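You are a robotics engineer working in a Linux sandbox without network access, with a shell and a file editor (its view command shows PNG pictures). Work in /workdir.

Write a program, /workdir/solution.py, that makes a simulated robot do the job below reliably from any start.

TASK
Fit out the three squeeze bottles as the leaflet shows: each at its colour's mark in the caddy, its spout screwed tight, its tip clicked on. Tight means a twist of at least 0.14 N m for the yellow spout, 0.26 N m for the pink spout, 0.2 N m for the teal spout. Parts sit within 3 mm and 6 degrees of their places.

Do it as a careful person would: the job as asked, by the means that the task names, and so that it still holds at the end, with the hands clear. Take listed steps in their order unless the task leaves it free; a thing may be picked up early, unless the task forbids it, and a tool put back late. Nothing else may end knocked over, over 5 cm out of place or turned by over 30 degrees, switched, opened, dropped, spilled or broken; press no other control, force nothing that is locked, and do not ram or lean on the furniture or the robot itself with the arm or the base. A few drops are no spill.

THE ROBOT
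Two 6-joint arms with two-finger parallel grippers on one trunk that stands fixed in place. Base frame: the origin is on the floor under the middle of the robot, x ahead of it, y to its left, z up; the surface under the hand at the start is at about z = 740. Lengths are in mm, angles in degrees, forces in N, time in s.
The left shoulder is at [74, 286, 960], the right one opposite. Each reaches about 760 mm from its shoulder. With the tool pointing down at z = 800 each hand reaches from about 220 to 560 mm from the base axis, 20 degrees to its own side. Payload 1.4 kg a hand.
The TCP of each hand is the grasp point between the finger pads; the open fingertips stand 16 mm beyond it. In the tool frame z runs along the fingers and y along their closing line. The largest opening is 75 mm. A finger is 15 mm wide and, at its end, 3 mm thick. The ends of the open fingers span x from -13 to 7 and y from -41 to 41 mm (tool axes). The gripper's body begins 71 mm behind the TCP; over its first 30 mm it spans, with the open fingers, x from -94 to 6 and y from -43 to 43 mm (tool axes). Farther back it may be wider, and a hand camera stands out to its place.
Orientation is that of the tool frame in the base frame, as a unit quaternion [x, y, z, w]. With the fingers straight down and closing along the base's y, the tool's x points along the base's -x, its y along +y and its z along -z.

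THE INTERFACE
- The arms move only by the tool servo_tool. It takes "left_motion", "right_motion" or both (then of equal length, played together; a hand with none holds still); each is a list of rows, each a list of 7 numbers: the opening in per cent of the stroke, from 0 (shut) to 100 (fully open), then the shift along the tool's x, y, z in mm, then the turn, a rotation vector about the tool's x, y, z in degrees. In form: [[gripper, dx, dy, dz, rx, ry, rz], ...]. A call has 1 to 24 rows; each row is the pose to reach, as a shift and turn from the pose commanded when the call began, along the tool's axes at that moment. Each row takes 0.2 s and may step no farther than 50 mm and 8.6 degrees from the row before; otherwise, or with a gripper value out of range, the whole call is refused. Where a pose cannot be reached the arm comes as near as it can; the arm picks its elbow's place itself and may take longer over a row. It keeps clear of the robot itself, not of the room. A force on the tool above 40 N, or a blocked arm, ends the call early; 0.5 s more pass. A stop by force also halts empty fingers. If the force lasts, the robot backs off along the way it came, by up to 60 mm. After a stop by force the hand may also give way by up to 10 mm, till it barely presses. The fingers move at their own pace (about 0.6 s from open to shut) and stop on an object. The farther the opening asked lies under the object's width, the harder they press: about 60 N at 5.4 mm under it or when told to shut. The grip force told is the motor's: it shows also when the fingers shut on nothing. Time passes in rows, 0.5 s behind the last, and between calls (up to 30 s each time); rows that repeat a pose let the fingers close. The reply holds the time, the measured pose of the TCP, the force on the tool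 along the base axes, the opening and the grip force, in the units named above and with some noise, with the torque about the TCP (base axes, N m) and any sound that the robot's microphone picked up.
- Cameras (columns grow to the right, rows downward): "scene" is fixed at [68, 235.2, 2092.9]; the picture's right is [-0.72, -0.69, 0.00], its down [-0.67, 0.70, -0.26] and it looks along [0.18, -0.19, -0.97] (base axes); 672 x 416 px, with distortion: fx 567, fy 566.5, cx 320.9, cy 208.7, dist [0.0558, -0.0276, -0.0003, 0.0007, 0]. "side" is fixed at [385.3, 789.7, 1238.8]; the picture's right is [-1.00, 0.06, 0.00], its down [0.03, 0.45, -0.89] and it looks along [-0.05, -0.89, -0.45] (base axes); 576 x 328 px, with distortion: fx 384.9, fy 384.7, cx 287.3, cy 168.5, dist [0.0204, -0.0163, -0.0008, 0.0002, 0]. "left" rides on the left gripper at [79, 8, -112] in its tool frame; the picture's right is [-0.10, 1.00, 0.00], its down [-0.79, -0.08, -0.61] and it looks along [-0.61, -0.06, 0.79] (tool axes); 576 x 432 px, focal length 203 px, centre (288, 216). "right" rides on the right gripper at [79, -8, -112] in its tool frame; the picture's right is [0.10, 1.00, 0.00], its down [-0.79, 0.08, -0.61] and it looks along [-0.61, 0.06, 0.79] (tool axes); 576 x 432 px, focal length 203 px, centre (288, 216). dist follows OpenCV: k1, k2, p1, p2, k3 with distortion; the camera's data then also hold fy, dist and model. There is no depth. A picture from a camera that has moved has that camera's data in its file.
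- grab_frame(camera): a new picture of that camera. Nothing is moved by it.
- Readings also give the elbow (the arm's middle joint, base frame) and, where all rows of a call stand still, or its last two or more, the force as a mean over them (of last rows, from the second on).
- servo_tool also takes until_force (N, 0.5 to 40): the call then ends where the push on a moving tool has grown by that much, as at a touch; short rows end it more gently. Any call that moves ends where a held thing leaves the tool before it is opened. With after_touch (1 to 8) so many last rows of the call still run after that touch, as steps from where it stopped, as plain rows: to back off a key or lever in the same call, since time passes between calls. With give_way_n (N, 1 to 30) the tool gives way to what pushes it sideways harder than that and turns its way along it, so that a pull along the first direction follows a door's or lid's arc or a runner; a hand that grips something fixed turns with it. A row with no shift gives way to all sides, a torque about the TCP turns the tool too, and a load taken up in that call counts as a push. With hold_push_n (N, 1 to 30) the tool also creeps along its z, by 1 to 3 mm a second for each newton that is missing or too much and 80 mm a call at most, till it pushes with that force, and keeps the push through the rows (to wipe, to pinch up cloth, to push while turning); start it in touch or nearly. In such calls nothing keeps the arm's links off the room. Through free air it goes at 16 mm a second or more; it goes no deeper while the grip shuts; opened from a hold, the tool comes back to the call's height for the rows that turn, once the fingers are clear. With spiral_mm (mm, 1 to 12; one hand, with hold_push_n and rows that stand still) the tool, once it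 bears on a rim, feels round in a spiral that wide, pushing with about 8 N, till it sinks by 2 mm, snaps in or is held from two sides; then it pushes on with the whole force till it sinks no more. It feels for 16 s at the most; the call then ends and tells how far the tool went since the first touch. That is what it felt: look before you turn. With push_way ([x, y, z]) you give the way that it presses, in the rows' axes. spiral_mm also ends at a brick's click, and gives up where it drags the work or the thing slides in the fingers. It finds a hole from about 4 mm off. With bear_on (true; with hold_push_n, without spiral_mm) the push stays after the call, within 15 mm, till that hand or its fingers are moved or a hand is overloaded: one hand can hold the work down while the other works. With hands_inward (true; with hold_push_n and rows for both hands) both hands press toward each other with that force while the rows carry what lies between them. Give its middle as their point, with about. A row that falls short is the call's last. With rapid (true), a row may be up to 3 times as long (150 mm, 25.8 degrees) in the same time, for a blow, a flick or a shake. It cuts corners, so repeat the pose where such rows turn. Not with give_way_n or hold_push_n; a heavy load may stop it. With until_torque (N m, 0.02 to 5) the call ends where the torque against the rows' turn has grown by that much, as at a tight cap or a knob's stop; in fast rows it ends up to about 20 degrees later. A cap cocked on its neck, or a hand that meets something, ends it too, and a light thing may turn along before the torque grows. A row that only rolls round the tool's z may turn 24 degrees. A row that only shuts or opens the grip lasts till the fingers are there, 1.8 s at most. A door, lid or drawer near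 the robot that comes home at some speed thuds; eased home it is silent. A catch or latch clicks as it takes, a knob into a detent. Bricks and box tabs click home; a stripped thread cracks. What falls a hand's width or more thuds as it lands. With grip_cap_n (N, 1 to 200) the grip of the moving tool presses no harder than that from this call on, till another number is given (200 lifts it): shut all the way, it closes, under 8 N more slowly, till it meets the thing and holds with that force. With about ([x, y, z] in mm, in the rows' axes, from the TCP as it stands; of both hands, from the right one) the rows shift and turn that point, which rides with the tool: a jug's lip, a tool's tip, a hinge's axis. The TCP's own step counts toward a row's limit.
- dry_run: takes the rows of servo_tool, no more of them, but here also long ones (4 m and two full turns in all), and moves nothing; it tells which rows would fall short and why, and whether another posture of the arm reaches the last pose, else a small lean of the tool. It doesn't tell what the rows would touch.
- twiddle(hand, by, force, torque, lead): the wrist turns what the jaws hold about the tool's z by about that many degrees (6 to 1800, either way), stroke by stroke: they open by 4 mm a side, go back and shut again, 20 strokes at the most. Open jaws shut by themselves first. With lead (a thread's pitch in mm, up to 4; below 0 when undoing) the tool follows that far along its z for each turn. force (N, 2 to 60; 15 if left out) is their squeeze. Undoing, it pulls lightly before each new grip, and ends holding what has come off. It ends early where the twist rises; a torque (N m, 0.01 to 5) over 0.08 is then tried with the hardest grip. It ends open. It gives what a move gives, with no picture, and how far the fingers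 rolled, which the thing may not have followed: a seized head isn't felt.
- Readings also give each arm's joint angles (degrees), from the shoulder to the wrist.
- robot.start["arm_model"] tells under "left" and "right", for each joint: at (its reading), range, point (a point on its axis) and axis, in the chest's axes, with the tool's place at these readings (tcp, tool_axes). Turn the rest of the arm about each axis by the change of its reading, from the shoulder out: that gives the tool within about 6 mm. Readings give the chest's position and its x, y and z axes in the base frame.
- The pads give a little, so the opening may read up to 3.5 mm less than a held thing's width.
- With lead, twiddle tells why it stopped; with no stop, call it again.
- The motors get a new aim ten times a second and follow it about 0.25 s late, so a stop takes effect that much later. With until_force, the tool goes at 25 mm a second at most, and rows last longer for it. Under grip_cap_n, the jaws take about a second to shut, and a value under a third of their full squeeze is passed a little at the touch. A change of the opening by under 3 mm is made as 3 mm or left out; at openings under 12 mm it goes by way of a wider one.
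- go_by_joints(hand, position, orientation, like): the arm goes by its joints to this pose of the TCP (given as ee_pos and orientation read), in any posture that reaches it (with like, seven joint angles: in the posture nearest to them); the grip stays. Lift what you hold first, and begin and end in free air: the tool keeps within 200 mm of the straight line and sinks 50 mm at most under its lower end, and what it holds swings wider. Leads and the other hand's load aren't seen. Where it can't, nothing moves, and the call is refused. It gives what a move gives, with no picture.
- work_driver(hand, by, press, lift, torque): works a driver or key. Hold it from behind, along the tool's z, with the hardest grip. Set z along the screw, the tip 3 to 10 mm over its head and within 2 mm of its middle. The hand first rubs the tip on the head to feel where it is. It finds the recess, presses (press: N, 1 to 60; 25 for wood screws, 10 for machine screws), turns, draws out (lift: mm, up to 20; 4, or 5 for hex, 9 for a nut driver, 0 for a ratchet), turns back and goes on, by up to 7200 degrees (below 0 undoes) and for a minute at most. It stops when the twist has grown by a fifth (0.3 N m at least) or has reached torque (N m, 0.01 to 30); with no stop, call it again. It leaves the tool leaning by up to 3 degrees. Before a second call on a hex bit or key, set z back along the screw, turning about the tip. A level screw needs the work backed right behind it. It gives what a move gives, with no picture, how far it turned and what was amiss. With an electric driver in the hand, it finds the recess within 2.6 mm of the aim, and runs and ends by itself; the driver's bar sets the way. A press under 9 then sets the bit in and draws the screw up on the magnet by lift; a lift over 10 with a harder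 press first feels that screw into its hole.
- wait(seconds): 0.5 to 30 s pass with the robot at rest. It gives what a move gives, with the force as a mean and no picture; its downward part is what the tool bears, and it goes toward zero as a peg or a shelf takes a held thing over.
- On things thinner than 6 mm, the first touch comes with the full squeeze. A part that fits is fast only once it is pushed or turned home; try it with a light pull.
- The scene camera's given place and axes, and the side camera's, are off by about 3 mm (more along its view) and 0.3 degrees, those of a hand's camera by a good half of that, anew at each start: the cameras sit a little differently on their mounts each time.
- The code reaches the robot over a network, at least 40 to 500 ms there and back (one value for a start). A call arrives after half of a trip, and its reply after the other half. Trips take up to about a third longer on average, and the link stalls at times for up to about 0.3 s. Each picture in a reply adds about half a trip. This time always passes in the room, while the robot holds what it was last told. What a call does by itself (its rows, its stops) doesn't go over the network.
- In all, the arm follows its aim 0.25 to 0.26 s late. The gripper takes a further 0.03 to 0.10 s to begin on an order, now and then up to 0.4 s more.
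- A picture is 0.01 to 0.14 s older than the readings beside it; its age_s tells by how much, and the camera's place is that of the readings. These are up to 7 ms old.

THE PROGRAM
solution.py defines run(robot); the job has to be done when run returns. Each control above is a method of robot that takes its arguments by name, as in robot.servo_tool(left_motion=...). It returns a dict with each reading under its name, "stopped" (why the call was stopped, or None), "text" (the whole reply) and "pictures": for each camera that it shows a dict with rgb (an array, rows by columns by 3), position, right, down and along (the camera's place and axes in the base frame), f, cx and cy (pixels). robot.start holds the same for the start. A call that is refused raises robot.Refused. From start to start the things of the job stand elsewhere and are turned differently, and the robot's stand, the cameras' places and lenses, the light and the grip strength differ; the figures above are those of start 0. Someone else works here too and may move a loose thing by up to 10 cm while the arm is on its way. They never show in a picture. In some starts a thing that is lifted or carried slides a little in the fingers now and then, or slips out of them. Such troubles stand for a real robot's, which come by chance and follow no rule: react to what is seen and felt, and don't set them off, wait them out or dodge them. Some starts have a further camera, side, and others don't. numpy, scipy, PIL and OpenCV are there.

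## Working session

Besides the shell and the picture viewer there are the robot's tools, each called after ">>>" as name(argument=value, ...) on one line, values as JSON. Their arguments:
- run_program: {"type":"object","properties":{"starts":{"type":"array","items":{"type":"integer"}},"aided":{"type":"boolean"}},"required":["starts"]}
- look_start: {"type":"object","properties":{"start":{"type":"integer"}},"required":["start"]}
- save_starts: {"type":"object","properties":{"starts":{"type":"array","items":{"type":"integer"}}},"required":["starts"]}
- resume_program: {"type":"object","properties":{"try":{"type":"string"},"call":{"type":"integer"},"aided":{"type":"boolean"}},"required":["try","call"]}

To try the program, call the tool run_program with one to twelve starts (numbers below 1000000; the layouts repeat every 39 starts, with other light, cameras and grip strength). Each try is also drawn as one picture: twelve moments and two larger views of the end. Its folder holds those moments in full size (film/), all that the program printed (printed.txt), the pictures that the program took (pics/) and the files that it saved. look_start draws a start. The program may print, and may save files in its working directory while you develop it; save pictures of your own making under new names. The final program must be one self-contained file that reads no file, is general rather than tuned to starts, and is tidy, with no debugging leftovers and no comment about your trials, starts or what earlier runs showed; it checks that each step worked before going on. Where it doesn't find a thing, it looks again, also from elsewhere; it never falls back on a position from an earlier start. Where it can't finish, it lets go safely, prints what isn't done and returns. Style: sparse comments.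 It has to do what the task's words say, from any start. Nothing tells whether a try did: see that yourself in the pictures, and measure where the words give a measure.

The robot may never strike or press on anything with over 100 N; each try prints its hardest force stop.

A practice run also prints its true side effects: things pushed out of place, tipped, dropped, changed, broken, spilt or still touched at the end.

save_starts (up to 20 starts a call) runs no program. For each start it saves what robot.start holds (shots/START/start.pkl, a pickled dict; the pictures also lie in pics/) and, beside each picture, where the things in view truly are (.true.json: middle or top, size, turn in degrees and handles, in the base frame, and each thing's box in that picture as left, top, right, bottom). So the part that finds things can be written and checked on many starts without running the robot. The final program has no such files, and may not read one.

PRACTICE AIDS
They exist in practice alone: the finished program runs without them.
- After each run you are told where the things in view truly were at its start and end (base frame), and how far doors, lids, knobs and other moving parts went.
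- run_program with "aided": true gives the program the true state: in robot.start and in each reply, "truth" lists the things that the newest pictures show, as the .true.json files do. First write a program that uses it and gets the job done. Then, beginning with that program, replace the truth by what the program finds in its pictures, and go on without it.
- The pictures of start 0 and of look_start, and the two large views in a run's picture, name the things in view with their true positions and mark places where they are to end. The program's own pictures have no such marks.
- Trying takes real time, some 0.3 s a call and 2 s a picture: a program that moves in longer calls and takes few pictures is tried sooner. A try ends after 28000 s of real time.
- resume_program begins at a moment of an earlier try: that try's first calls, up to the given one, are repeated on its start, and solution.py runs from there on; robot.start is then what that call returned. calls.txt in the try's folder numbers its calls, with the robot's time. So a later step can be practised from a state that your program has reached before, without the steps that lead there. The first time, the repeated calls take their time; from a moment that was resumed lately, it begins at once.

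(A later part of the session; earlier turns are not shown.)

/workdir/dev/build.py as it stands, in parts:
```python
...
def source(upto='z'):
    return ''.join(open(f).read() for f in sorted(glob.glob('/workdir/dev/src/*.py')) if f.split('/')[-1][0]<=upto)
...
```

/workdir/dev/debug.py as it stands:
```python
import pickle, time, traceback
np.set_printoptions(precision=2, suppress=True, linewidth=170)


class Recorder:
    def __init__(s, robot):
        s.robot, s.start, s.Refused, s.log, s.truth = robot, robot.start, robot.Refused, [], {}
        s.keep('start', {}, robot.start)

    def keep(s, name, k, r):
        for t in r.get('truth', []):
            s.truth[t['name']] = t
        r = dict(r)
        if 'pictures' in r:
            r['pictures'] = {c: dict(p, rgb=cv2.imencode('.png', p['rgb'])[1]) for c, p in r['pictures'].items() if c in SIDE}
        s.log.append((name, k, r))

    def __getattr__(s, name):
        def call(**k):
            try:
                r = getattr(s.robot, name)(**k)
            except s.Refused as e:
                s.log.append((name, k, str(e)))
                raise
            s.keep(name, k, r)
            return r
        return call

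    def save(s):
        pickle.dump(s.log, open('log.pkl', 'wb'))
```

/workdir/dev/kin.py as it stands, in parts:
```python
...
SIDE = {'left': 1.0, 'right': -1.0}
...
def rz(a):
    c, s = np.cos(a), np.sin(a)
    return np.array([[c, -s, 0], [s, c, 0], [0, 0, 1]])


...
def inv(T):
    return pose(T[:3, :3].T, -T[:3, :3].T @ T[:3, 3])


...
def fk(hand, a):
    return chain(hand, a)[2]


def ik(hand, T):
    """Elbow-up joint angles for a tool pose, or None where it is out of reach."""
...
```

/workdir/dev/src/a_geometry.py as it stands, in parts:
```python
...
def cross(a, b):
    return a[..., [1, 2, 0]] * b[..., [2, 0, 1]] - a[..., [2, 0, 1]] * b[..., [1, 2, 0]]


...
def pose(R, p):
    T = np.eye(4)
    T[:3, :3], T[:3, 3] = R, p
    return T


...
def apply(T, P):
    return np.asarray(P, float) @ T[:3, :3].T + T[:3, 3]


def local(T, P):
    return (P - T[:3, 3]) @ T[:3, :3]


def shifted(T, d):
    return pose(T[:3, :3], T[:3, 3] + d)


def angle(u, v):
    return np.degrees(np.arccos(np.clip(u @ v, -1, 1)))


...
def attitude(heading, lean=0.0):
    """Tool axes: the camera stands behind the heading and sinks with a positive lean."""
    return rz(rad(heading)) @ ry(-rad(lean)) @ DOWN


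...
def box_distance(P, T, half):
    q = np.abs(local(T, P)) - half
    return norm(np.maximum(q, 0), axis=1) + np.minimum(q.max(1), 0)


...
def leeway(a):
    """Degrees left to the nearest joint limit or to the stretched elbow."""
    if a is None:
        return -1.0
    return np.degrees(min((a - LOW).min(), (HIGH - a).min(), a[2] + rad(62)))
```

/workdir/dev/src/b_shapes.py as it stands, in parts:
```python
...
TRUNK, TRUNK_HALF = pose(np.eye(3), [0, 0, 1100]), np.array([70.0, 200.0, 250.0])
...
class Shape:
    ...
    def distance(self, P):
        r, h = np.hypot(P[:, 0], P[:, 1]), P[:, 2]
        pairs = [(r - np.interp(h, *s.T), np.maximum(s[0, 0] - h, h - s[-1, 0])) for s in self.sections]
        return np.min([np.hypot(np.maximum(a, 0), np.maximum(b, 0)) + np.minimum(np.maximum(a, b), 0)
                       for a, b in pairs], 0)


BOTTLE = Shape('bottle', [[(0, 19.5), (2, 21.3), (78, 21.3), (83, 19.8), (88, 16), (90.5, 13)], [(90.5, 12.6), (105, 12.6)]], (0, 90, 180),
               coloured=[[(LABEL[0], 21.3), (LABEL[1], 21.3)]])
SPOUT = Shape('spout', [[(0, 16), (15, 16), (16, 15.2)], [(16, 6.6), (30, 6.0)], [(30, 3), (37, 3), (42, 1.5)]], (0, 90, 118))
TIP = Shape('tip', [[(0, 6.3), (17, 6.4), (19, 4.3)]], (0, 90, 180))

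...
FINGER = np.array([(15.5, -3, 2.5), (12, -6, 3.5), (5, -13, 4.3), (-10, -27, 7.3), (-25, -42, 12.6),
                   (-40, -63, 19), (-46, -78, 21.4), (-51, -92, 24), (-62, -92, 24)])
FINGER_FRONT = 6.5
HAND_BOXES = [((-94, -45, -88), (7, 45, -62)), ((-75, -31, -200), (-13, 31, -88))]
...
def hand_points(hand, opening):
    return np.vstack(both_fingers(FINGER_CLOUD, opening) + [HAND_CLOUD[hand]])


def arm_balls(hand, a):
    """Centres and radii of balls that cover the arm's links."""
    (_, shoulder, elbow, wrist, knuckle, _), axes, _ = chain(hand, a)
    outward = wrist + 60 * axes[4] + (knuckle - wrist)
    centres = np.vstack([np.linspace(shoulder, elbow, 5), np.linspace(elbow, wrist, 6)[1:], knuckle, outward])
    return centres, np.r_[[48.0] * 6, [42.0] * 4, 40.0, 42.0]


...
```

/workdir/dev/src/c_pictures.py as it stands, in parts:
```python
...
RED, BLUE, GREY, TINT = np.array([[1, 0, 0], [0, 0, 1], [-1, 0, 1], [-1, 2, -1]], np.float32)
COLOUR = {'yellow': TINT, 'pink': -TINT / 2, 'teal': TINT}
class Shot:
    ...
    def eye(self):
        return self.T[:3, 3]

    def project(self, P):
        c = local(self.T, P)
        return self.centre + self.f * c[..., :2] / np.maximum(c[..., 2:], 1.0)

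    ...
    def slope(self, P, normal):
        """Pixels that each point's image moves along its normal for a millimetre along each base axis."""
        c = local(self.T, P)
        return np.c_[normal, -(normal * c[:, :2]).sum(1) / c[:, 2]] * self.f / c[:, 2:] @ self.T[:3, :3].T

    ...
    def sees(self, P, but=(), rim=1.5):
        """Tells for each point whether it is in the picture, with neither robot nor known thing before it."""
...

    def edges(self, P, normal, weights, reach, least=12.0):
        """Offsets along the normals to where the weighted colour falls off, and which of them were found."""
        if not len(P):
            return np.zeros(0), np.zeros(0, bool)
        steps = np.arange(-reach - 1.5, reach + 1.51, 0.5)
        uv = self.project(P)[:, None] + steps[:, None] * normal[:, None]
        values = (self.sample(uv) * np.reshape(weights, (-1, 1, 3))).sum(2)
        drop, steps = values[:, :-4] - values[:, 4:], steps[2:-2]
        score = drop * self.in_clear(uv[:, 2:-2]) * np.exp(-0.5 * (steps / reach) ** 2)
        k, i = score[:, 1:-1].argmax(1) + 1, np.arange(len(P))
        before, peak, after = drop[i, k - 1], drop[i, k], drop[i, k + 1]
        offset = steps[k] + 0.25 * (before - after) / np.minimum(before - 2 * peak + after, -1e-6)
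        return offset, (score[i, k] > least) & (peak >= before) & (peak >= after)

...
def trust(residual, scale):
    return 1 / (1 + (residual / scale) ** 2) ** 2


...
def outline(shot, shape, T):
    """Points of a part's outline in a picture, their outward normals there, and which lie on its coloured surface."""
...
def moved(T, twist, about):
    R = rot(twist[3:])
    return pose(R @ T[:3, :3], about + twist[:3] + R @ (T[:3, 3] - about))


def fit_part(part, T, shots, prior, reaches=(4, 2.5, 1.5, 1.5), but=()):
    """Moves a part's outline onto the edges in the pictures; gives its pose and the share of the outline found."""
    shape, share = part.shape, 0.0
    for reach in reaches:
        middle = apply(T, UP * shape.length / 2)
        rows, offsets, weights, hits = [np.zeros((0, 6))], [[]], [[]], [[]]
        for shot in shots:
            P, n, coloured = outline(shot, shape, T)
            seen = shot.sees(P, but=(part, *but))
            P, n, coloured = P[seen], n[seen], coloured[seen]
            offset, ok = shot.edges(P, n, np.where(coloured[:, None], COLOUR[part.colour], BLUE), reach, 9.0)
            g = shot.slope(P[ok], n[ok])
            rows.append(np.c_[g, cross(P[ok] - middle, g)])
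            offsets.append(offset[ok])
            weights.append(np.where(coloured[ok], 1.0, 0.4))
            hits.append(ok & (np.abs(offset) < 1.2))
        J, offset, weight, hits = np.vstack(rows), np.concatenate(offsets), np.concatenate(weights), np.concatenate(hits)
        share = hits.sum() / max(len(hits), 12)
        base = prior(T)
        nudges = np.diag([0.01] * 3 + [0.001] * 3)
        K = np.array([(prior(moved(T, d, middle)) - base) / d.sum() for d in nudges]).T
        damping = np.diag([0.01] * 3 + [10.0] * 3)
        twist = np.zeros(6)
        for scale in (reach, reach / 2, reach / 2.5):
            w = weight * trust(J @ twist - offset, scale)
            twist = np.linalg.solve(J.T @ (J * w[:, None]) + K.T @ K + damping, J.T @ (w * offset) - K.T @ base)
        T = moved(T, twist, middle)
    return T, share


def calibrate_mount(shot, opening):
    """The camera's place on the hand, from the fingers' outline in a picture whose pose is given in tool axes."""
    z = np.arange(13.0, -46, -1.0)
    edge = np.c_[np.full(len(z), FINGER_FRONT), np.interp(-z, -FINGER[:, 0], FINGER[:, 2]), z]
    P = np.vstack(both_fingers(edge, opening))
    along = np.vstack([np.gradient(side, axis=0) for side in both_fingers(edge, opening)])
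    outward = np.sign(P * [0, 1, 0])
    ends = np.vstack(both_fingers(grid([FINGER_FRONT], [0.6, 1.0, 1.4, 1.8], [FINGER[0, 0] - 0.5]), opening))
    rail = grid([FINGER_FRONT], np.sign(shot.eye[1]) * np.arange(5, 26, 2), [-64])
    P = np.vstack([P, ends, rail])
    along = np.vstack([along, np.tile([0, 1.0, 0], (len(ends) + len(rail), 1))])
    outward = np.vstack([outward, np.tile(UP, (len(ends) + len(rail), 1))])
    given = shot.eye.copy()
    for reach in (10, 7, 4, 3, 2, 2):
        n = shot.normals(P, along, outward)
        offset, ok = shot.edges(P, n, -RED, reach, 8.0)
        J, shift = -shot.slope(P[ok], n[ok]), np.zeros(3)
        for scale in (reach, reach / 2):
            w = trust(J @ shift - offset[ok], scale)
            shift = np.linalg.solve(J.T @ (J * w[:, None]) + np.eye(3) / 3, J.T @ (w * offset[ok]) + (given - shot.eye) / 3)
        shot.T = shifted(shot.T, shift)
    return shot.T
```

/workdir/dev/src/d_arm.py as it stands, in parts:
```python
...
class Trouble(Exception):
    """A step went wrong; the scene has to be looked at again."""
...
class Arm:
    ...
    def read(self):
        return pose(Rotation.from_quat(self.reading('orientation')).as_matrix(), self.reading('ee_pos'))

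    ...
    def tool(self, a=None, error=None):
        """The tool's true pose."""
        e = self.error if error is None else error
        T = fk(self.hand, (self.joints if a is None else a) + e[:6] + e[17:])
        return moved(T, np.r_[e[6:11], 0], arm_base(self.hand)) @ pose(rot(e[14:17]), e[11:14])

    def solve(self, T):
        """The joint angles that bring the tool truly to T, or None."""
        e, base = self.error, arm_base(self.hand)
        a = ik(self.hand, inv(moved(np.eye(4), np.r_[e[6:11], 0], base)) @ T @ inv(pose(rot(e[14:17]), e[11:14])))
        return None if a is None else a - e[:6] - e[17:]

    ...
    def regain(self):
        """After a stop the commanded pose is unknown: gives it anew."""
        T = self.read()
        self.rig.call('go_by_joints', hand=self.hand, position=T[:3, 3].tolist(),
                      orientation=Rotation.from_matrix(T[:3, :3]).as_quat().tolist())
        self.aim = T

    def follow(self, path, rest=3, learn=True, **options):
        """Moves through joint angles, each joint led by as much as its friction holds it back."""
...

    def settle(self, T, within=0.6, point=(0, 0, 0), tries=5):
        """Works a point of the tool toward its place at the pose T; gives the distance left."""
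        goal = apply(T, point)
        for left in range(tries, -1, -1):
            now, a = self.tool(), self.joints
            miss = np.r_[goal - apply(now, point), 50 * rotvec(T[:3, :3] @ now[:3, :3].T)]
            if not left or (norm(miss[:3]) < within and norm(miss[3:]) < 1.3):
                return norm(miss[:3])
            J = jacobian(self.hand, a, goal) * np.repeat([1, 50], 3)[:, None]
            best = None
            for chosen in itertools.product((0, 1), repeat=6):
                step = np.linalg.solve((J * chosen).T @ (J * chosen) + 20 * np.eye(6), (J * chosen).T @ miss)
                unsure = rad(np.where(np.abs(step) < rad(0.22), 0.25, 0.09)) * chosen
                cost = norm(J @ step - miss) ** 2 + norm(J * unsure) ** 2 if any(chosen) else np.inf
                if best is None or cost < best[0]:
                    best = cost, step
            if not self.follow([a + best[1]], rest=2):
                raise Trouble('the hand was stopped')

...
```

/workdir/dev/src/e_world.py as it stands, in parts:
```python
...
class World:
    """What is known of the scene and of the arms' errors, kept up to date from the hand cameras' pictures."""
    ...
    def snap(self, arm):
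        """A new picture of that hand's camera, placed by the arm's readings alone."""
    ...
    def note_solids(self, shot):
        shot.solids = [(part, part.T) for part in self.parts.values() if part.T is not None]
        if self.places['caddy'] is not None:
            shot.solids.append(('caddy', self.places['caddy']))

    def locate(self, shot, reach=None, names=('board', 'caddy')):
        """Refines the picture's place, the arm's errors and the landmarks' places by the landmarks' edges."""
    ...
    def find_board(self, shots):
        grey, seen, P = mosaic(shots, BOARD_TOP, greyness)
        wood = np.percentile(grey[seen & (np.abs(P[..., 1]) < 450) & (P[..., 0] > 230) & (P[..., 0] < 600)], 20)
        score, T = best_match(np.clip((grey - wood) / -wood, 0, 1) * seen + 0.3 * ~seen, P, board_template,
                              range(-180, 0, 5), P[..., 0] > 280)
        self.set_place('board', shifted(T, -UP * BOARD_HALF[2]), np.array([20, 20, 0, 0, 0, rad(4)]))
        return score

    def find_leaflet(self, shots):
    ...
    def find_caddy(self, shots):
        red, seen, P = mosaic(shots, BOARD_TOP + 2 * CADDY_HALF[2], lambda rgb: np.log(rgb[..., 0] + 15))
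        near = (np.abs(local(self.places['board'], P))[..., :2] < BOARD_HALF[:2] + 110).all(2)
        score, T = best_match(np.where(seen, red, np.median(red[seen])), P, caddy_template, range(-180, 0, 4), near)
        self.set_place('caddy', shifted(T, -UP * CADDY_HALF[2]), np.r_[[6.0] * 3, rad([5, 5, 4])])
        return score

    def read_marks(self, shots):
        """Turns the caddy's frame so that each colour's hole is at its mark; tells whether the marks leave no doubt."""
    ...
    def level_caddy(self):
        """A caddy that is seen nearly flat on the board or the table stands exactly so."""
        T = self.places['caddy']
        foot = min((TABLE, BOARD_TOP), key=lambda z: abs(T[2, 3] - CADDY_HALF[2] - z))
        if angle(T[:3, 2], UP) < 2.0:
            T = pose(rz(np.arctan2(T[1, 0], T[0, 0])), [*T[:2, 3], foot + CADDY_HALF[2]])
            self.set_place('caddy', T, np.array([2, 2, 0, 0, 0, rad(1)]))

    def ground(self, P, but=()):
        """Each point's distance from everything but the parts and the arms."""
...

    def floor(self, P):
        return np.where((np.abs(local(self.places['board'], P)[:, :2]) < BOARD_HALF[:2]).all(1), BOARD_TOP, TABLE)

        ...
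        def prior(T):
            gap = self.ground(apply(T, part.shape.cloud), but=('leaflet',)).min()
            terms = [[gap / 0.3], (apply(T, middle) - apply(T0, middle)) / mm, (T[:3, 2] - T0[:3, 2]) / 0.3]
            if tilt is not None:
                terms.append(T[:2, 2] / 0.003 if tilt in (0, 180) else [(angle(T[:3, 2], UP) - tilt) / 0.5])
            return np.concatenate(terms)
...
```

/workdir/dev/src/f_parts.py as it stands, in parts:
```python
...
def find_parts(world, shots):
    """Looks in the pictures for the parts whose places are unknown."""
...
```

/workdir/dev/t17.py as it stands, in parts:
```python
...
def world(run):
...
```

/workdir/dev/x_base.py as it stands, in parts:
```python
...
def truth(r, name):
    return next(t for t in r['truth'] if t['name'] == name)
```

View /workdir/v1.png

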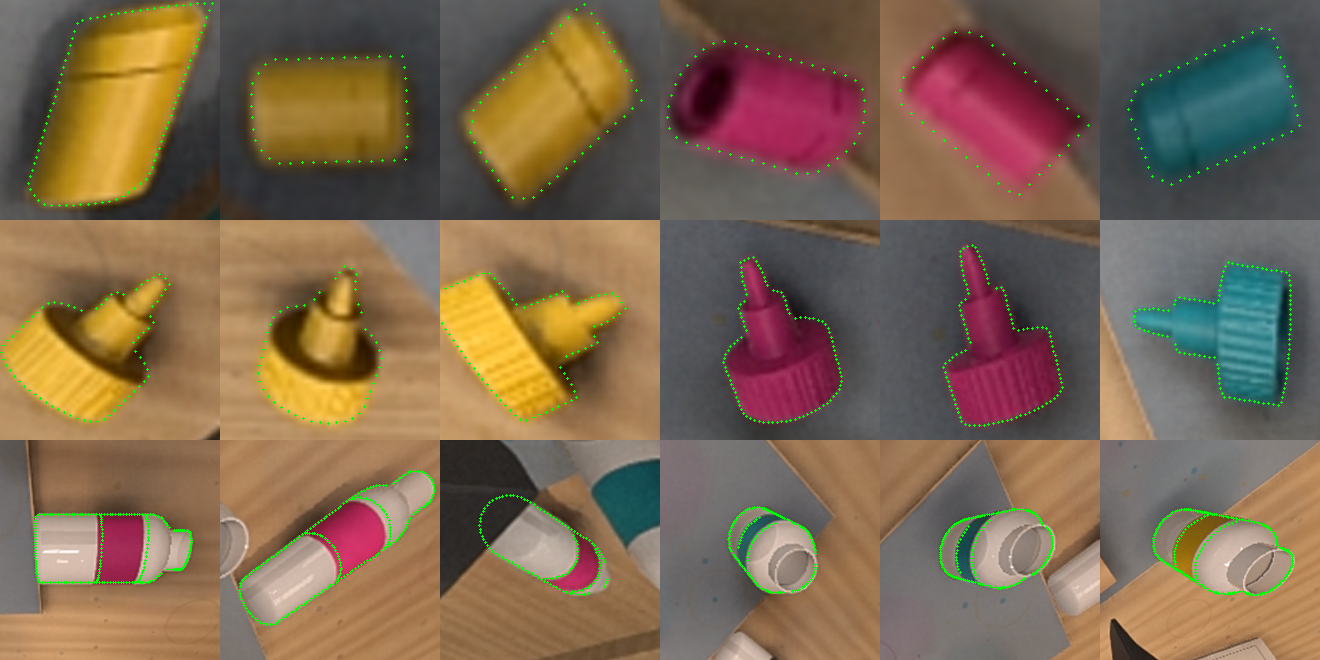

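```bash
cd /workdir/dev; python - <<'E'
s=open('src/c_pictures.py').read()
s=s.replace('''    def edges(self, P, normal, weights, reach, least=12.0):''','''    def edges(self, P, normal, weights, reach, least=12.0, shift=0.0):''').replace("uv = self.project(P)[:, None] + steps[:, None] * normal[:, None]","uv = (self.project(P) + shift)[:, None] + steps[:, None] * normal[:, None]")
s=s.replace("(score[i, k] > least) & (peak >= before)","(peak > least) & (score[i, k] > 0) & (peak >= before)")
a=s.index("def fit_part");b=s.index("def calibrate_mount")
s=s[:a]+'''def fit_part(part, T, shots, prior, reaches=(4, 2.5, 1.5, 1.5), doubt=0.7, but=()):
    """Moves a part's outline onto the edges in the pictures; gives its pose and the share of the outline found.

    Each picture may slip by as much as its camera's place is in doubt (mm)."""
    shape, count = part.shape, 6 + 2 * len(shots)
    slips, share = np.zeros(count - 6), 0.0
    stiffness = np.repeat([(norm(shot.eye - T[:3, 3]) / shot.f / d) ** 2
                           for shot, d in zip(shots, np.broadcast_to(doubt, len(shots)))], 2)
    for reach in reaches:
        middle = apply(T, UP * shape.length / 2)
        rows, offsets, weights, tried = [], [], [], 0.0
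        for i, shot in enumerate(shots):
            P, n, coloured = outline(shot, shape, T)
            seen = shot.sees(P, but=(part, *but))
            P, n, coloured = P[seen], n[seen], coloured[seen]
            offset, ok = shot.edges(P, n, np.where(coloured[:, None], COLOUR[part.colour], BLUE), reach, 8.0,
                                    slips[2 * i:2 * i + 2])
            g, weight = shot.slope(P[ok], n[ok]), np.where(coloured, 2.0, 0.7)
            J = np.zeros((len(g), count))
            J[:, :6], J[:, 6 + 2 * i:8 + 2 * i] = np.c_[g, cross(P[ok] - middle, g)], n[ok]
            rows.append(J)
            offsets.append(offset[ok])
            weights.append(weight[ok])
            tried += weight.sum()
        J, offset, weight = np.vstack(rows), np.concatenate(offsets), np.concatenate(weights)
        base = prior(T)
        K = np.zeros((len(base), count))
        for j, nudge in enumerate(np.diag([0.01] * 3 + [0.001] * 3)):
            K[:, j] = (prior(moved(T, nudge, middle)) - base) / nudge[j]
        held_back = K.T @ K + np.diag(np.r_[[0.01] * 3, [10.0] * 3, stiffness])
        pull, step = K.T @ base + np.r_[np.zeros(6), stiffness * slips], np.zeros(count)
        for scale in (reach, reach / 2, reach / 2):
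            w = weight * trust(J @ step - offset, scale)
            step = np.linalg.solve(J.T @ (J * w[:, None]) + held_back, J.T @ (w * offset) - pull)
        share = weight @ np.exp(-0.5 * ((J @ step - offset) / 0.7) ** 2) / max(tried, 24)
        T, slips = moved(T, step[:6], middle), slips + step[6:]
    return T, share


'''+s[b:]
open('src/c_pictures.py','w').write(s)

s=open('src/b_shapes.py').read()
s=s.replace("[(90.5, 12.6), (105, 12.6)]]","[(90.5, 12.6), (103, 12.6), (105, 13.1)]]").replace("21.3","21.4")
s=s.replace("[[(0, 16), (15, 16), (16, 15.2)], [(16, 6.6), (30, 6.0)], [(30, 3), (37, 3), (42, 1.5)]]","[[(0, 15.8), (15, 15.9), (15.9, 15.3)], [(15.9, 6.7), (30, 5.8)], [(30, 2.8), (37, 2.8), (42, 1.5)]]")
s=s.replace("[[(0, 6.3), (17, 6.4), (19, 4.3)]]","[[(0, 6.2), (17, 6.2), (18.9, 4.5)]]")
s=s.replace('''def arm_balls(''','''def hand_distance(P, opening):
    """Distance from the hand, for points in its tool's axes."""
    half = opening / 2
    boxes = HAND_BOXES + [((-13, -21, -140), (98, 21, -109))]
    boxes += [((rear, half, z), (FINGER_FRONT, half + thick, top))
              for top, (z, rear, thick) in zip(FINGER[:-1, 0], FINGER[1:])]
    Q = np.c_[P[:, 0], np.abs(P[:, 1]), P[:, 2]]
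    return np.min([box_distance(Q, pose(np.eye(3), np.add(a, b) / 2), np.subtract(b, a) / 2) for a, b in boxes], 0)


def arm_balls(''')
open('src/b_shapes.py','w').write(s)

s=open('src/e_world.py').read()
s=s.replace('''    def floor(self''','''    def distance(self, P, but=(), matters=40.0):
        """Each point's distance from everything but the arms; parts that are far off are left out."""
        d = self.ground(P, but)
        for part in self.parts.values():
            if part.T is not None and part not in but:
                near = norm(P - part.middle, axis=1) < part.shape.length / 2 + part.shape.radius + matters
                if near.any():
                    d[near] = np.minimum(d[near], part.shape.distance(local(part.T, P[near])))
        return d

    def gap(self, arm, a, but=(), opening=None, load=None, beside=None):
        """The least room around an arm at the joint angles a; beside is the other arm's joint angles and opening."""
        T = arm.tool(a)
        P = apply(T, hand_points(arm.hand, arm.width if opening is None else opening))
        if load is not None:
            P = np.vstack([P, apply(T, load)])
        balls, radii = (each[3:] for each in arm_balls(arm.hand, a))
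        P, radii = np.vstack([P, balls]), np.r_[np.zeros(len(P)), radii]
        d = np.minimum(self.distance(P, but), box_distance(P, TRUNK, TRUNK_HALF))
        if beside is not None:
            other = self.other(arm)
            centres, sizes = arm_balls(other.hand, beside[0])
            d = np.minimum(d, (norm(P[:, None] - centres, axis=2) - sizes).min(1) - 15)
            Q = local(other.tool(beside[0]), P)
            if norm(Q, axis=1).min() < 250:
                d = np.minimum(d, hand_distance(Q, beside[1]) - 5)
        return (d - radii).min()

    def floor(self''')
open('src/e_world.py','w').write(s)

s=open('src/d_arm.py').read()
s=s.replace('''    def settle(self''','''    def route(self, start, goal, room=14.0):
        """Joint angles by which the arm, with what it holds, gets from start to goal clear of everything."""
        other = self.rig.other(self)
        given = dict(but=(self.held, other.held), opening=max(self.width, 0 if self.held else self.opening),
                     beside=(other.joints, other.width), load=self.held and apply(self.grasp, self.held.shape.cloud))
        ends = [(a, self.rig.gap(self, a, **given) - 1) for a in (start, goal)]

        def free(a, b):
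            for q in np.linspace(a, b, int(np.degrees(np.abs(b - a).max()) / 2.5) + 2)[1:]:
                need = min(room, *(gap + np.degrees(np.abs(q - end).max()) / 2 for end, gap in ends))
                if self.rig.gap(self, q, **given) < need:
                    return False
            return True

        def raised(a):
            lifted = [self.solve(shifted(self.tool(a), UP * h)) for h in (40, 90, 150)]
            folded = [a + rad([0, -t, t / 2, t / 2, 0, 0]) for t in (12, 25, 45)]
            return [a] + [q for q in lifted + folded if leeway(q) > 1 and free(a, q)]

        if free(start, goal):
            return [goal]
        pairs = sorted(itertools.product(raised(start), raised(goal)),
                       key=lambda p: norm(p[0] - start) + norm(p[1] - goal))
        for a, b in pairs:
            if free(a, b):
                return [a, b, goal]
        for a, b in pairs[::3]:
            for t in (0, -25):
                via = np.r_[(a[0] + b[0]) / 2, rad([t, -t - 10, -10, 0]), (a[5] + b[5]) / 2]
                if free(a, via) and free(via, b):
                    return [a, via, b, goal]
        return None

    def travel(self, goal, rest=3):
        stops = self.route(self.joints, goal)
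        if stops is None:
            raise Trouble(f'no free way for the {self.hand} arm')
        path = [self.joints]
        for b in stops:
            a = path[-1]
            ends = np.array([fk(self.hand, q)[:3, 3] for q in np.linspace(a, b, 6)])
            n = max(norm(np.diff(ends, axis=0), axis=1).sum() / (22 if self.held else 30), np.degrees(norm(b - a)) / 6)
            if n > 0.01:
                s = np.linspace(0, 1, int(n) + 3)[1:]
                path += [a + (b - a) * share for share in (s + s * s * (3 - 2 * s)) / 2]
        if not self.follow(path[1:] or path, rest):
            raise Trouble(f'the {self.hand} arm was stopped on its way')

    def park(self):
        goal = rad([40 * SIDE[self.hand], 0, 0, -10, 0, 0])
        if np.abs(self.joints - goal).max() > rad(5):
            self.travel(goal, rest=1)

    def settle(self''')
open('src/d_arm.py','w').write(s)
E
cat > src/g_survey.py <<'E'


# ---------------------------------------------------------------- looking round

# The left hand's lookouts as x, y, z, heading and lean; the right hand's are their mirror images.
LOOKOUTS = [(270, 110, 975, -10, -5), (290, 340, 985, 15, 0), (400, 340, 965, 5, 15), (400, 230, 955, -50, 10),
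            (385, 110, 960, -5, 20)]
FURTHER_LOOKOUTS = [(320, 200, 950, -90, 0), (330, 380, 950, 70, 0), (440, 160, 960, 30, 20), (250, 260, 940, 0, -10),
                    (400, 30, 975, -45, 30)]


def look_round(world, lookouts):
    shots = []
    for arm in sorted(world.arms.values(), key=lambda arm: abs(arm.tool()[1, 3])):
        side = SIDE[arm.hand]
        if arm.held:
            continue
        world.other(arm).park()
        for x, y, z, heading, lean in lookouts:
            a = arm.solve(pose(attitude(heading * side, lean), [x, y * side, z]))
            if leeway(a) > 1 and world.gap(arm, a) > 20 and arm.route(arm.joints, a):
                arm.travel(a)
                shots.append(world.snap(arm))
    return shots


def first_survey(world):
    shots = [world.snap(arm) for arm in world.arms.values()] + look_round(world, LOOKOUTS)
    world.find_board(shots)
    for shot in shots + shots:
        world.locate(shot)
    world.find_leaflet(shots)
    world.find_caddy(shots)
    for shot in shots + shots:
        world.locate(shot, reach=8)
    world.level_caddy()
    for shot in shots:
        world.locate(shot, reach=4)
    sure = world.read_marks(shots)
    for shot in shots:
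        world.note_solids(shot)
    find_parts(world, shots)
    return shots, sure
E
cat >> debug.py <<'E'


def true_frame(w, rec):
    """Takes the program's frame to the true one, by the board."""
    b = rec.truth['bottle board']; B = w.places['board']
    T = pose(rz(rad(b['yaw'])), b['centre'])
    if T[:3, 0] @ B[:3, 0] < 0: T = T @ pose(rz(np.pi), [0, 0, 0])
    return T @ inv(B)


def compare(w, rec, parts=None):
    G = true_frame(w, rec); out = []
    for p in parts or w.parts.values():
        t = rec.truth.get(str(p).replace('bottle', 'squeeze bottle'))
        if p.T is None or t is None: out.append(f'{p}: {"NOT FOUND" if p.T is None else "no truth"}'); continue
        out.append('%s: %.2f %s t%d/%d' % (p, getattr(p, 'score', 0), (apply(G, p.middle) - t['centre']).round(1), round(p.tilt), t['tilt']))
    if not parts:
        t = rec.truth['bottle caddy']; C = G @ w.places['caddy']
        out.append('caddy %s yaw %.1f t%.0f/%d' % ((C[:3, 3] - t['centre']).round(1), (np.degrees(np.arctan2(C[1, 0], C[0, 0])) - t['yaw'] + 180) % 360 - 180, angle(C[:3, 2], UP), t['tilt']))
    return ' | '.join(out)
E
cat > e1.py <<'E'
def run(robot):
    rec = Recorder(robot)
    try:
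        w = World(rec)
        shots, sure = first_survey(w)
        print(len(shots), sure)
        arm = w.arms['right']; a = arm.joints; t0 = w.reply['time_s']; arm.regain(); print('regain', w.reply['time_s'] - t0, np.degrees(arm.joints - a))
        rng = np.random.default_rng(1)
        for k in range(6):
            T = shifted(arm.tool(), rng.normal(0, [2, 2, 2] if k % 3 else [12, 12, 5])); n = len(rec.log)
            print('%.1f/%d' % (arm.settle(T, within=0.5), len(rec.log) - n), end=' ')
        look_round(w, FURTHER_LOOKOUTS)
    except Exception:
        print(traceback.format_exc()[-600:])
    finally:
        rec.save()
E
python build.py debug.py e1.py; python t17.py 2>&1 | tail -33 | cut -c1-100; python - <<'E'
import build;exec(build.source())
for x,y,z,h,l in LOOKOUTS+FURTHER_LOOKOUTS: print(round(leeway(ik('left',pose(attitude(h,l),[x,y,z])))),end=' ')
E
```

```text
1281 lines
10 True
2.783024549484253
yellow bottle ('0.55', array([0. , 1. , 0.6]), 0, 0, -78, -151.0)
pink bottle ('0.70', array([-0.2,  0.7,  0.5]), 90, 90, 88, 179.0)
teal bottle ('0.57', array([-0.7,  1.4,  0.3]), 0, 0, 15, -54.0)
yellow spout ('0.61', array([ 0.6, -0.9, -0.8]), 118, 118, 138, -172.0)
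pink spout ('0.79', array([-0.8,  0.3, -0.4]), 90, 90, -152, -63.0)
teal spout ('0.76', array([-0. , -0. , -0.6]), 90, 90, -23, 67.0)
yellow tip ('0.56', array([-1.2,  0.3,  3.6]), 140, 90, 113, 38.0)
pink tip ('0.77', array([-0.2, -0.8,  0.9]), 82, 90, -72, 21.0)
teal tip ('0.69', array([-0.8,  1.3, -0.2]), 90, 90, 151, 59.0)
10 True
2.3260083198547363
yellow bottle None
pink bottle None
teal bottle ('0.66', array([0.9, 2.6, 0.1]), 0, 0, -65, -15.0)
yellow spout ('0.74', array([-1.2, -1.2, -0.6]), 90, 90, 51, 141.0)
pink spout ('0.76', array([-1.8,  0.7, -0.6]), 90, 90, 129, 39.0)
teal spout ('0.67', array([-0.1, -1.1, -0.5]), 89, 90, -71, 20.0)
yellow tip ('0.59', array([-0.4,  0.8, -0.2]), 90, 90, -19, 75.0)
pink tip ('0.75', array([0.7, 1.5, 0.6]), 180, 180, 129, -154.0)
teal tip ('0.76', array([ 0.3,  1.2, -0.2]), 90, 90, 121, 31.0)
10 True
2.9839515686035156
yellow bottle ('0.60', array([0.3, 1.1, 0.2]), 0, 0, -20, -159.0)
pink bottle None
teal bottle ('0.67', array([-0.8,  1.8, -0. ]), 0, 0, 1, 129.0)
yellow spout ('0.69', array([-0.8,  0.2,  1.5]), 85, 90, 156, 67.0)
pink spout ('0.69', array([-0.9, -0.2, -0.6]), 90, 90, 170, 170.0)
teal spout ('0.76', array([-0.4, -0.3, -0.8]), 90, 90, 47, 47.0)
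yellow tip ('0.71', array([-0.5,  0.2, -0.1]), 0, 0, 166, -90.0)
pink tip ('0.75', array([0.2, 0.1, 1.8]), 76, 90, 4, 2.0)
teal tip ('0.78', array([ 0.4,  0.9, -0.3]), 90, 90, -136, -20.0)
8 11 29 23 33 19 19 24 14 43 
```

>>> run_program(starts=[3,7,15,26,31,34], aided=true)

```text
start 3: the program ran to its end; ended at 142 s after 71 calls; force stops 0; side effects: none; picture: runs/007_start3/film.png
truly, at the start (base frame, mm): bottle caddy middle [520.0, 58.0, 767.0], turned 127.0 degrees; yellow squeeze bottle middle [542.0, 209.0, 801.0], turned 84.0 degrees; pink squeeze bottle middle [619.0, 317.0, 784.0], turned -18.0 degrees; teal squeeze bottle middle [452.0, 226.0, 801.0], turned 85.0 degrees; yellow spout middle [487.0, -194.0, 765.0], turned -30.0 degrees; yellow tip middle [336.0, 15.0, 746.0], turned -137.0 degrees; pink spout middle [347.0, -191.0, 752.0], turned 52.0 degrees; pink tip middle [401.0, 159.0, 755.0], turned -6.0 degrees; teal spout middle [530.0, -105.0, 765.0], turned -3.0 degrees; teal tip middle [357.0, 114.0, 750.0], turned -153.0 degrees; bottle board middle [465.0, 60.0, 744.0], turned -90.0 degrees
truly, at the end (base frame, mm): bottle caddy middle [520.0, 58.0, 767.0], turned 127.0 degrees; yellow squeeze bottle middle [542.0, 209.0, 801.0], turned 84.0 degrees; pink squeeze bottle middle [619.0, 317.0, 784.0], turned -18.0 degrees; teal squeeze bottle middle [452.0, 226.0, 801.0], turned 85.0 degrees; yellow spout middle [487.0, -194.0, 765.0], turned -30.0 degrees; yellow tip middle [336.0, 15.0, 746.0], turned -137.0 degrees; pink spout middle [347.0, -191.0, 752.0], turned 52.0 degrees; pink tip middle [401.0, 159.0, 755.0], turned -6.0 degrees; teal spout middle [530.0, -105.0, 765.0], turned -3.0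 degrees; teal tip middle [357.0, 114.0, 750.0], turned -153.0 degrees; bottle board middle [465.0, 60.0, 744.0], turned -90.0 degrees; bottle leaflet middle [752.0, 164.0, 873.0], turned -83.0 degrees
12 True
regain 11.699999999999996 [-0.07  0.01 -0.15  0.03  0.05  0.07]
0.6/5 0.2/1 0.4/5 0.5/5 0.4/1 1.1/5

start 7: the program ran to its end; ended at 133 s after 69 calls; force stops 0; side effects: none; picture: runs/007_start7/film.png
truly, at the start (base frame, mm): bottle caddy middle [390.0, 85.0, 767.0], turned -95.0 degrees; yellow squeeze bottle middle [437.0, 242.0, 801.0], turned 164.0 degrees; pink squeeze bottle middle [474.0, 341.0, 801.0], turned 69.0 degrees; teal squeeze bottle middle [290.0, 303.0, 801.0], turned -15.0 degrees; yellow spout middle [319.0, -194.0, 756.0], turned 141.0 degrees; yellow tip middle [306.0, 58.0, 755.0], turned 75.0 degrees; pink spout middle [256.0, -97.0, 765.0], turned 39.0 degrees; pink tip middle [248.0, 151.0, 749.0], turned -154.0 degrees; teal spout middle [441.0, -58.0, 765.0], turned 20.0 degrees; teal tip middle [270.0, 126.0, 755.0], turned 31.0 degrees; bottle board middle [356.0, 88.0, 744.0], turned -95.0 degrees
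truly, at the end (base frame, mm): bottle caddy middle [390.0, 85.0, 767.0], turned -95.0 degrees; yellow squeeze bottle middle [437.0, 242.0, 801.0], turned 164.0 degrees; pink squeeze bottle middle [474.0, 341.0, 801.0], turned 69.0 degrees; teal squeeze bottle middle [290.0, 303.0, 801.0], turned -15.0 degrees; yellow spout middle [319.0, -194.0, 756.0], turned 141.0 degrees; yellow tip middle [306.0, 58.0, 755.0], turned 75.0 degrees; pink spout middle [256.0, -97.0, 765.0], turned 39.0 degrees; pink tip middle [248.0, 151.0, 749.0], turned -154.0 degrees; teal spout middle [441.0, -58.0, 765.0], turned 20.0 degrees; teal tip middle [270.0, 126.0, 755.0], turned 31.0 degrees; bottle board middle [356.0, 88.0, 744.0], turned -95.0 degrees; bottle leaflet middle [655.0, 208.0, 873.0], turned -80.0 degrees
12 True
regain 11.100000000000001 [-0.   -0.07  0.03 -0.06  0.05  0.1 ]
0.5/3 1.5/5 0.5/2 0.5/2 0.3/3 1.3/5

start 15: the program ran to its end; ended at 146 s after 72 calls; force stops 0; side effects: none; picture: runs/007_start15/film.png
truly, at the start (base frame, mm): bottle caddy middle [422.0, 51.0, 767.0], turned -89.0 degrees; yellow squeeze bottle middle [455.0, 209.0, 801.0], turned -138.0 degrees; pink squeeze bottle middle [442.0, 334.0, 801.0], turned 103.0 degrees; teal squeeze bottle middle [267.0, 259.0, 801.0], turned 24.0 degrees; yellow spout middle [350.0, -256.0, 752.0], turned 134.0 degrees; yellow tip middle [256.0, -17.0, 750.0], turned -156.0 degrees; pink spout middle [304.0, -70.0, 765.0], turned 63.0 degrees; pink tip middle [342.0, 161.0, 755.0], turned -59.0 degrees; teal spout middle [425.0, -153.0, 765.0], turned 11.0 degrees; teal tip middle [274.0, 36.0, 755.0], turned -3.0 degrees; bottle board middle [365.0, 60.0, 744.0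], turned -90.0 degrees
truly, at the end (base frame, mm): bottle caddy middle [422.0, 51.0, 767.0], turned -89.0 degrees; yellow squeeze bottle middle [455.0, 209.0, 801.0], turned -138.0 degrees; pink squeeze bottle middle [442.0, 334.0, 801.0], turned 103.0 degrees; teal squeeze bottle middle [267.0, 259.0, 801.0], turned 24.0 degrees; yellow spout middle [350.0, -256.0, 752.0], turned 134.0 degrees; yellow tip middle [256.0, -17.0, 750.0], turned -156.0 degrees; pink spout middle [304.0, -70.0, 765.0], turned 63.0 degrees; pink tip middle [342.0, 161.0, 755.0], turned -59.0 degrees; teal spout middle [425.0, -153.0, 765.0], turned 11.0 degrees; teal tip middle [274.0, 36.0, 755.0], turned -3.0 degrees; bottle board middle [365.0, 60.0, 744.0], turned -90.0 degrees; bottle leaflet middle [659.0, 108.0, 873.0], turned -101.0 degrees
12 True
regain 11.600000000000001 [ 0.02 -0.01 -0.2   0.06 -0.07 -0.01]
1.1/5 0.2/3 0.4/4 0.6/5 0.4/1 1.0/5

start 26: the program ran to its end; ended at 142 s after 79 calls; force stops 0; side effects: none; picture: runs/007_start26/film.png
truly, at the start (base frame, mm): bottle caddy middle [491.0, -27.0, 767.0], turned -4.0 degrees; yellow squeeze bottle middle [527.0, 111.0, 801.0], turned -82.0 degrees; pink squeeze bottle middle [450.0, 197.0, 801.0], turned 78.0 degrees; teal squeeze bottle middle [367.0, 148.0, 801.0], turned -136.0 degrees; yellow spout middle [454.0, -300.0, 765.0], turned 105.0 degrees; yellow tip middle [421.0, -115.0, 755.0], turned 32.0 degrees; pink spout middle [389.0, -186.0, 765.0], turned -67.0 degrees; pink tip middle [408.0, 63.0, 755.0], turned 62.0 degrees; teal spout middle [473.0, -208.0, 765.0], turned -129.0 degrees; teal tip middle [298.0, -89.0, 746.0], turned -177.0 degrees; bottle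 board middle [458.0, -37.0, 744.0], turned -92.0 degrees
truly, at the end (base frame, mm): bottle caddy middle [491.0, -27.0, 767.0], turned -4.0 degrees; yellow squeeze bottle middle [527.0, 111.0, 801.0], turned -82.0 degrees; pink squeeze bottle middle [450.0, 197.0, 801.0], turned 78.0 degrees; teal squeeze bottle middle [367.0, 148.0, 801.0], turned -136.0 degrees; yellow spout middle [454.0, -300.0, 765.0], turned 105.0 degrees; yellow tip middle [421.0, -115.0, 755.0], turned 32.0 degrees; pink spout middle [389.0, -186.0, 765.0], turned -67.0 degrees; pink tip middle [408.0, 63.0, 755.0], turned 62.0 degrees; teal spout middle [473.0, -208.0, 765.0], turned -129.0 degrees; teal tip middle [298.0, -89.0, 746.0], turned -177.0 degrees; bottle board middle [458.0, -37.0, 744.0], turned -92.0 degrees; bottle leaflet middle [772.0, -95.0, 873.0], turned -73.0 degrees
12 True
regain 11.0 [ 0.02 -0.07 -0.09  0.01 -0.06  0.09]
1.3/5 0.9/5 1.0/5 2.2/5 0.8/5 0.7/5

start 31: the program ran to its end; ended at 146 s after 75 calls; force stops 0; side effects: none; picture: runs/007_start31/film.png
truly, at the start (base frame, mm): bottle caddy middle [473.0, 151.0, 766.0], turned 108.0 degrees; yellow squeeze bottle middle [408.0, 294.0, 801.0], turned -78.0 degrees; pink squeeze bottle middle [486.0, 443.0, 761.0], turned -20.0 degrees; teal squeeze bottle middle [343.0, 349.0, 801.0], turned -173.0 degrees; yellow spout middle [485.0, -156.0, 755.0], turned -179.0 degrees; yellow tip middle [275.0, 41.0, 755.0], turned 49.0 degrees; pink spout middle [369.0, -119.0, 765.0], turned 58.0 degrees; pink tip middle [320.0, 210.0, 755.0], turned -22.0 degrees; teal spout middle [431.0, -29.0, 765.0], turned -52.0 degrees; teal tip middle [327.0, 139.0, 755.0], turned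 20.0 degrees; bottle board middle [365.0, 110.0, 744.0], turned -90.0 degrees; bottle leaflet middle [672.0, 36.0, 873.0], turned -84.0 degrees
truly, at the end (base frame, mm): bottle caddy middle [473.0, 151.0, 766.0], turned 108.0 degrees; yellow squeeze bottle middle [408.0, 294.0, 801.0], turned -78.0 degrees; pink squeeze bottle middle [486.0, 443.0, 761.0], turned -20.0 degrees; teal squeeze bottle middle [343.0, 349.0, 801.0], turned -173.0 degrees; yellow spout middle [485.0, -156.0, 755.0], turned -179.0 degrees; yellow tip middle [275.0, 41.0, 755.0], turned 49.0 degrees; pink spout middle [369.0, -119.0, 765.0], turned 58.0 degrees; pink tip middle [320.0, 210.0, 755.0], turned -22.0 degrees; teal spout middle [431.0, -29.0, 765.0], turned -52.0 degrees; teal tip middle [327.0, 139.0, 755.0], turned 20.0 degrees; bottle board middle [365.0, 110.0, 744.0], turned -90.0 degrees; bottle leaflet middle [672.0, 36.0, 873.0], turned -84.0 degrees
12 True
regain 10.899999999999999 [ 0.06 -0.07 -0.12 -0.08 -0.04 -0.1 ]
0.5/3 0.9/5 0.5/5 0.4/3 1.5/5 0.8/5

start 34: the program ran to its end; ended at 137 s after 74 calls; force stops 0; side effects: none; picture: runs/007_start34/film.png
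truly, at the start (base frame, mm): bottle caddy middle [621.0, -92.0, 766.0], turned -94.0 degrees; yellow squeeze bottle middle [522.0, 52.0, 801.0], turned 153.0 degrees; pink squeeze bottle middle [563.0, 132.0, 801.0], turned 143.0 degrees; teal squeeze bottle middle [463.0, 173.0, 801.0], turned -63.0 degrees; yellow spout middle [523.0, -360.0, 765.0], turned -62.0 degrees; yellow tip middle [430.0, -121.0, 755.0], turned 58.0 degrees; pink spout middle [409.0, -262.0, 765.0], turned 13.0 degrees; pink tip middle [496.0, -15.0, 755.0], turned -67.0 degrees; teal spout middle [521.0, -285.0, 765.0], turned 16.0 degrees; teal tip middle [425.0, -66.0, 755.0], turned -80.0 degrees; bottle board middle [513.0, -96.0, 744.0], turned -92.0 degrees
truly, at the end (base frame, mm): bottle caddy middle [621.0, -92.0, 766.0], turned -94.0 degrees; yellow squeeze bottle middle [522.0, 52.0, 801.0], turned 153.0 degrees; pink squeeze bottle middle [563.0, 132.0, 801.0], turned 143.0 degrees; teal squeeze bottle middle [463.0, 173.0, 801.0], turned -63.0 degrees; yellow spout middle [523.0, -360.0, 765.0], turned -62.0 degrees; yellow tip middle [430.0, -121.0, 755.0], turned 58.0 degrees; pink spout middle [409.0, -262.0, 765.0], turned 13.0 degrees; pink tip middle [496.0, -15.0, 755.0], turned -67.0 degrees; teal spout middle [521.0, -285.0, 765.0], turned 16.0 degrees; teal tip middle [425.0, -66.0, 755.0], turned -80.0 degrees; bottle board middle [513.0, -96.0, 744.0], turned -92.0 degrees; bottle leaflet middle [809.0, -65.0, 873.0], turned -97.0 degrees
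12 True
regain 11.200000000000003 [-0.06  0.01 -0.03  0.02 -0.   -0.09]
0.6/5 1.2/5 0.9/5 0.4/3 0.4/2 2.5/5
```

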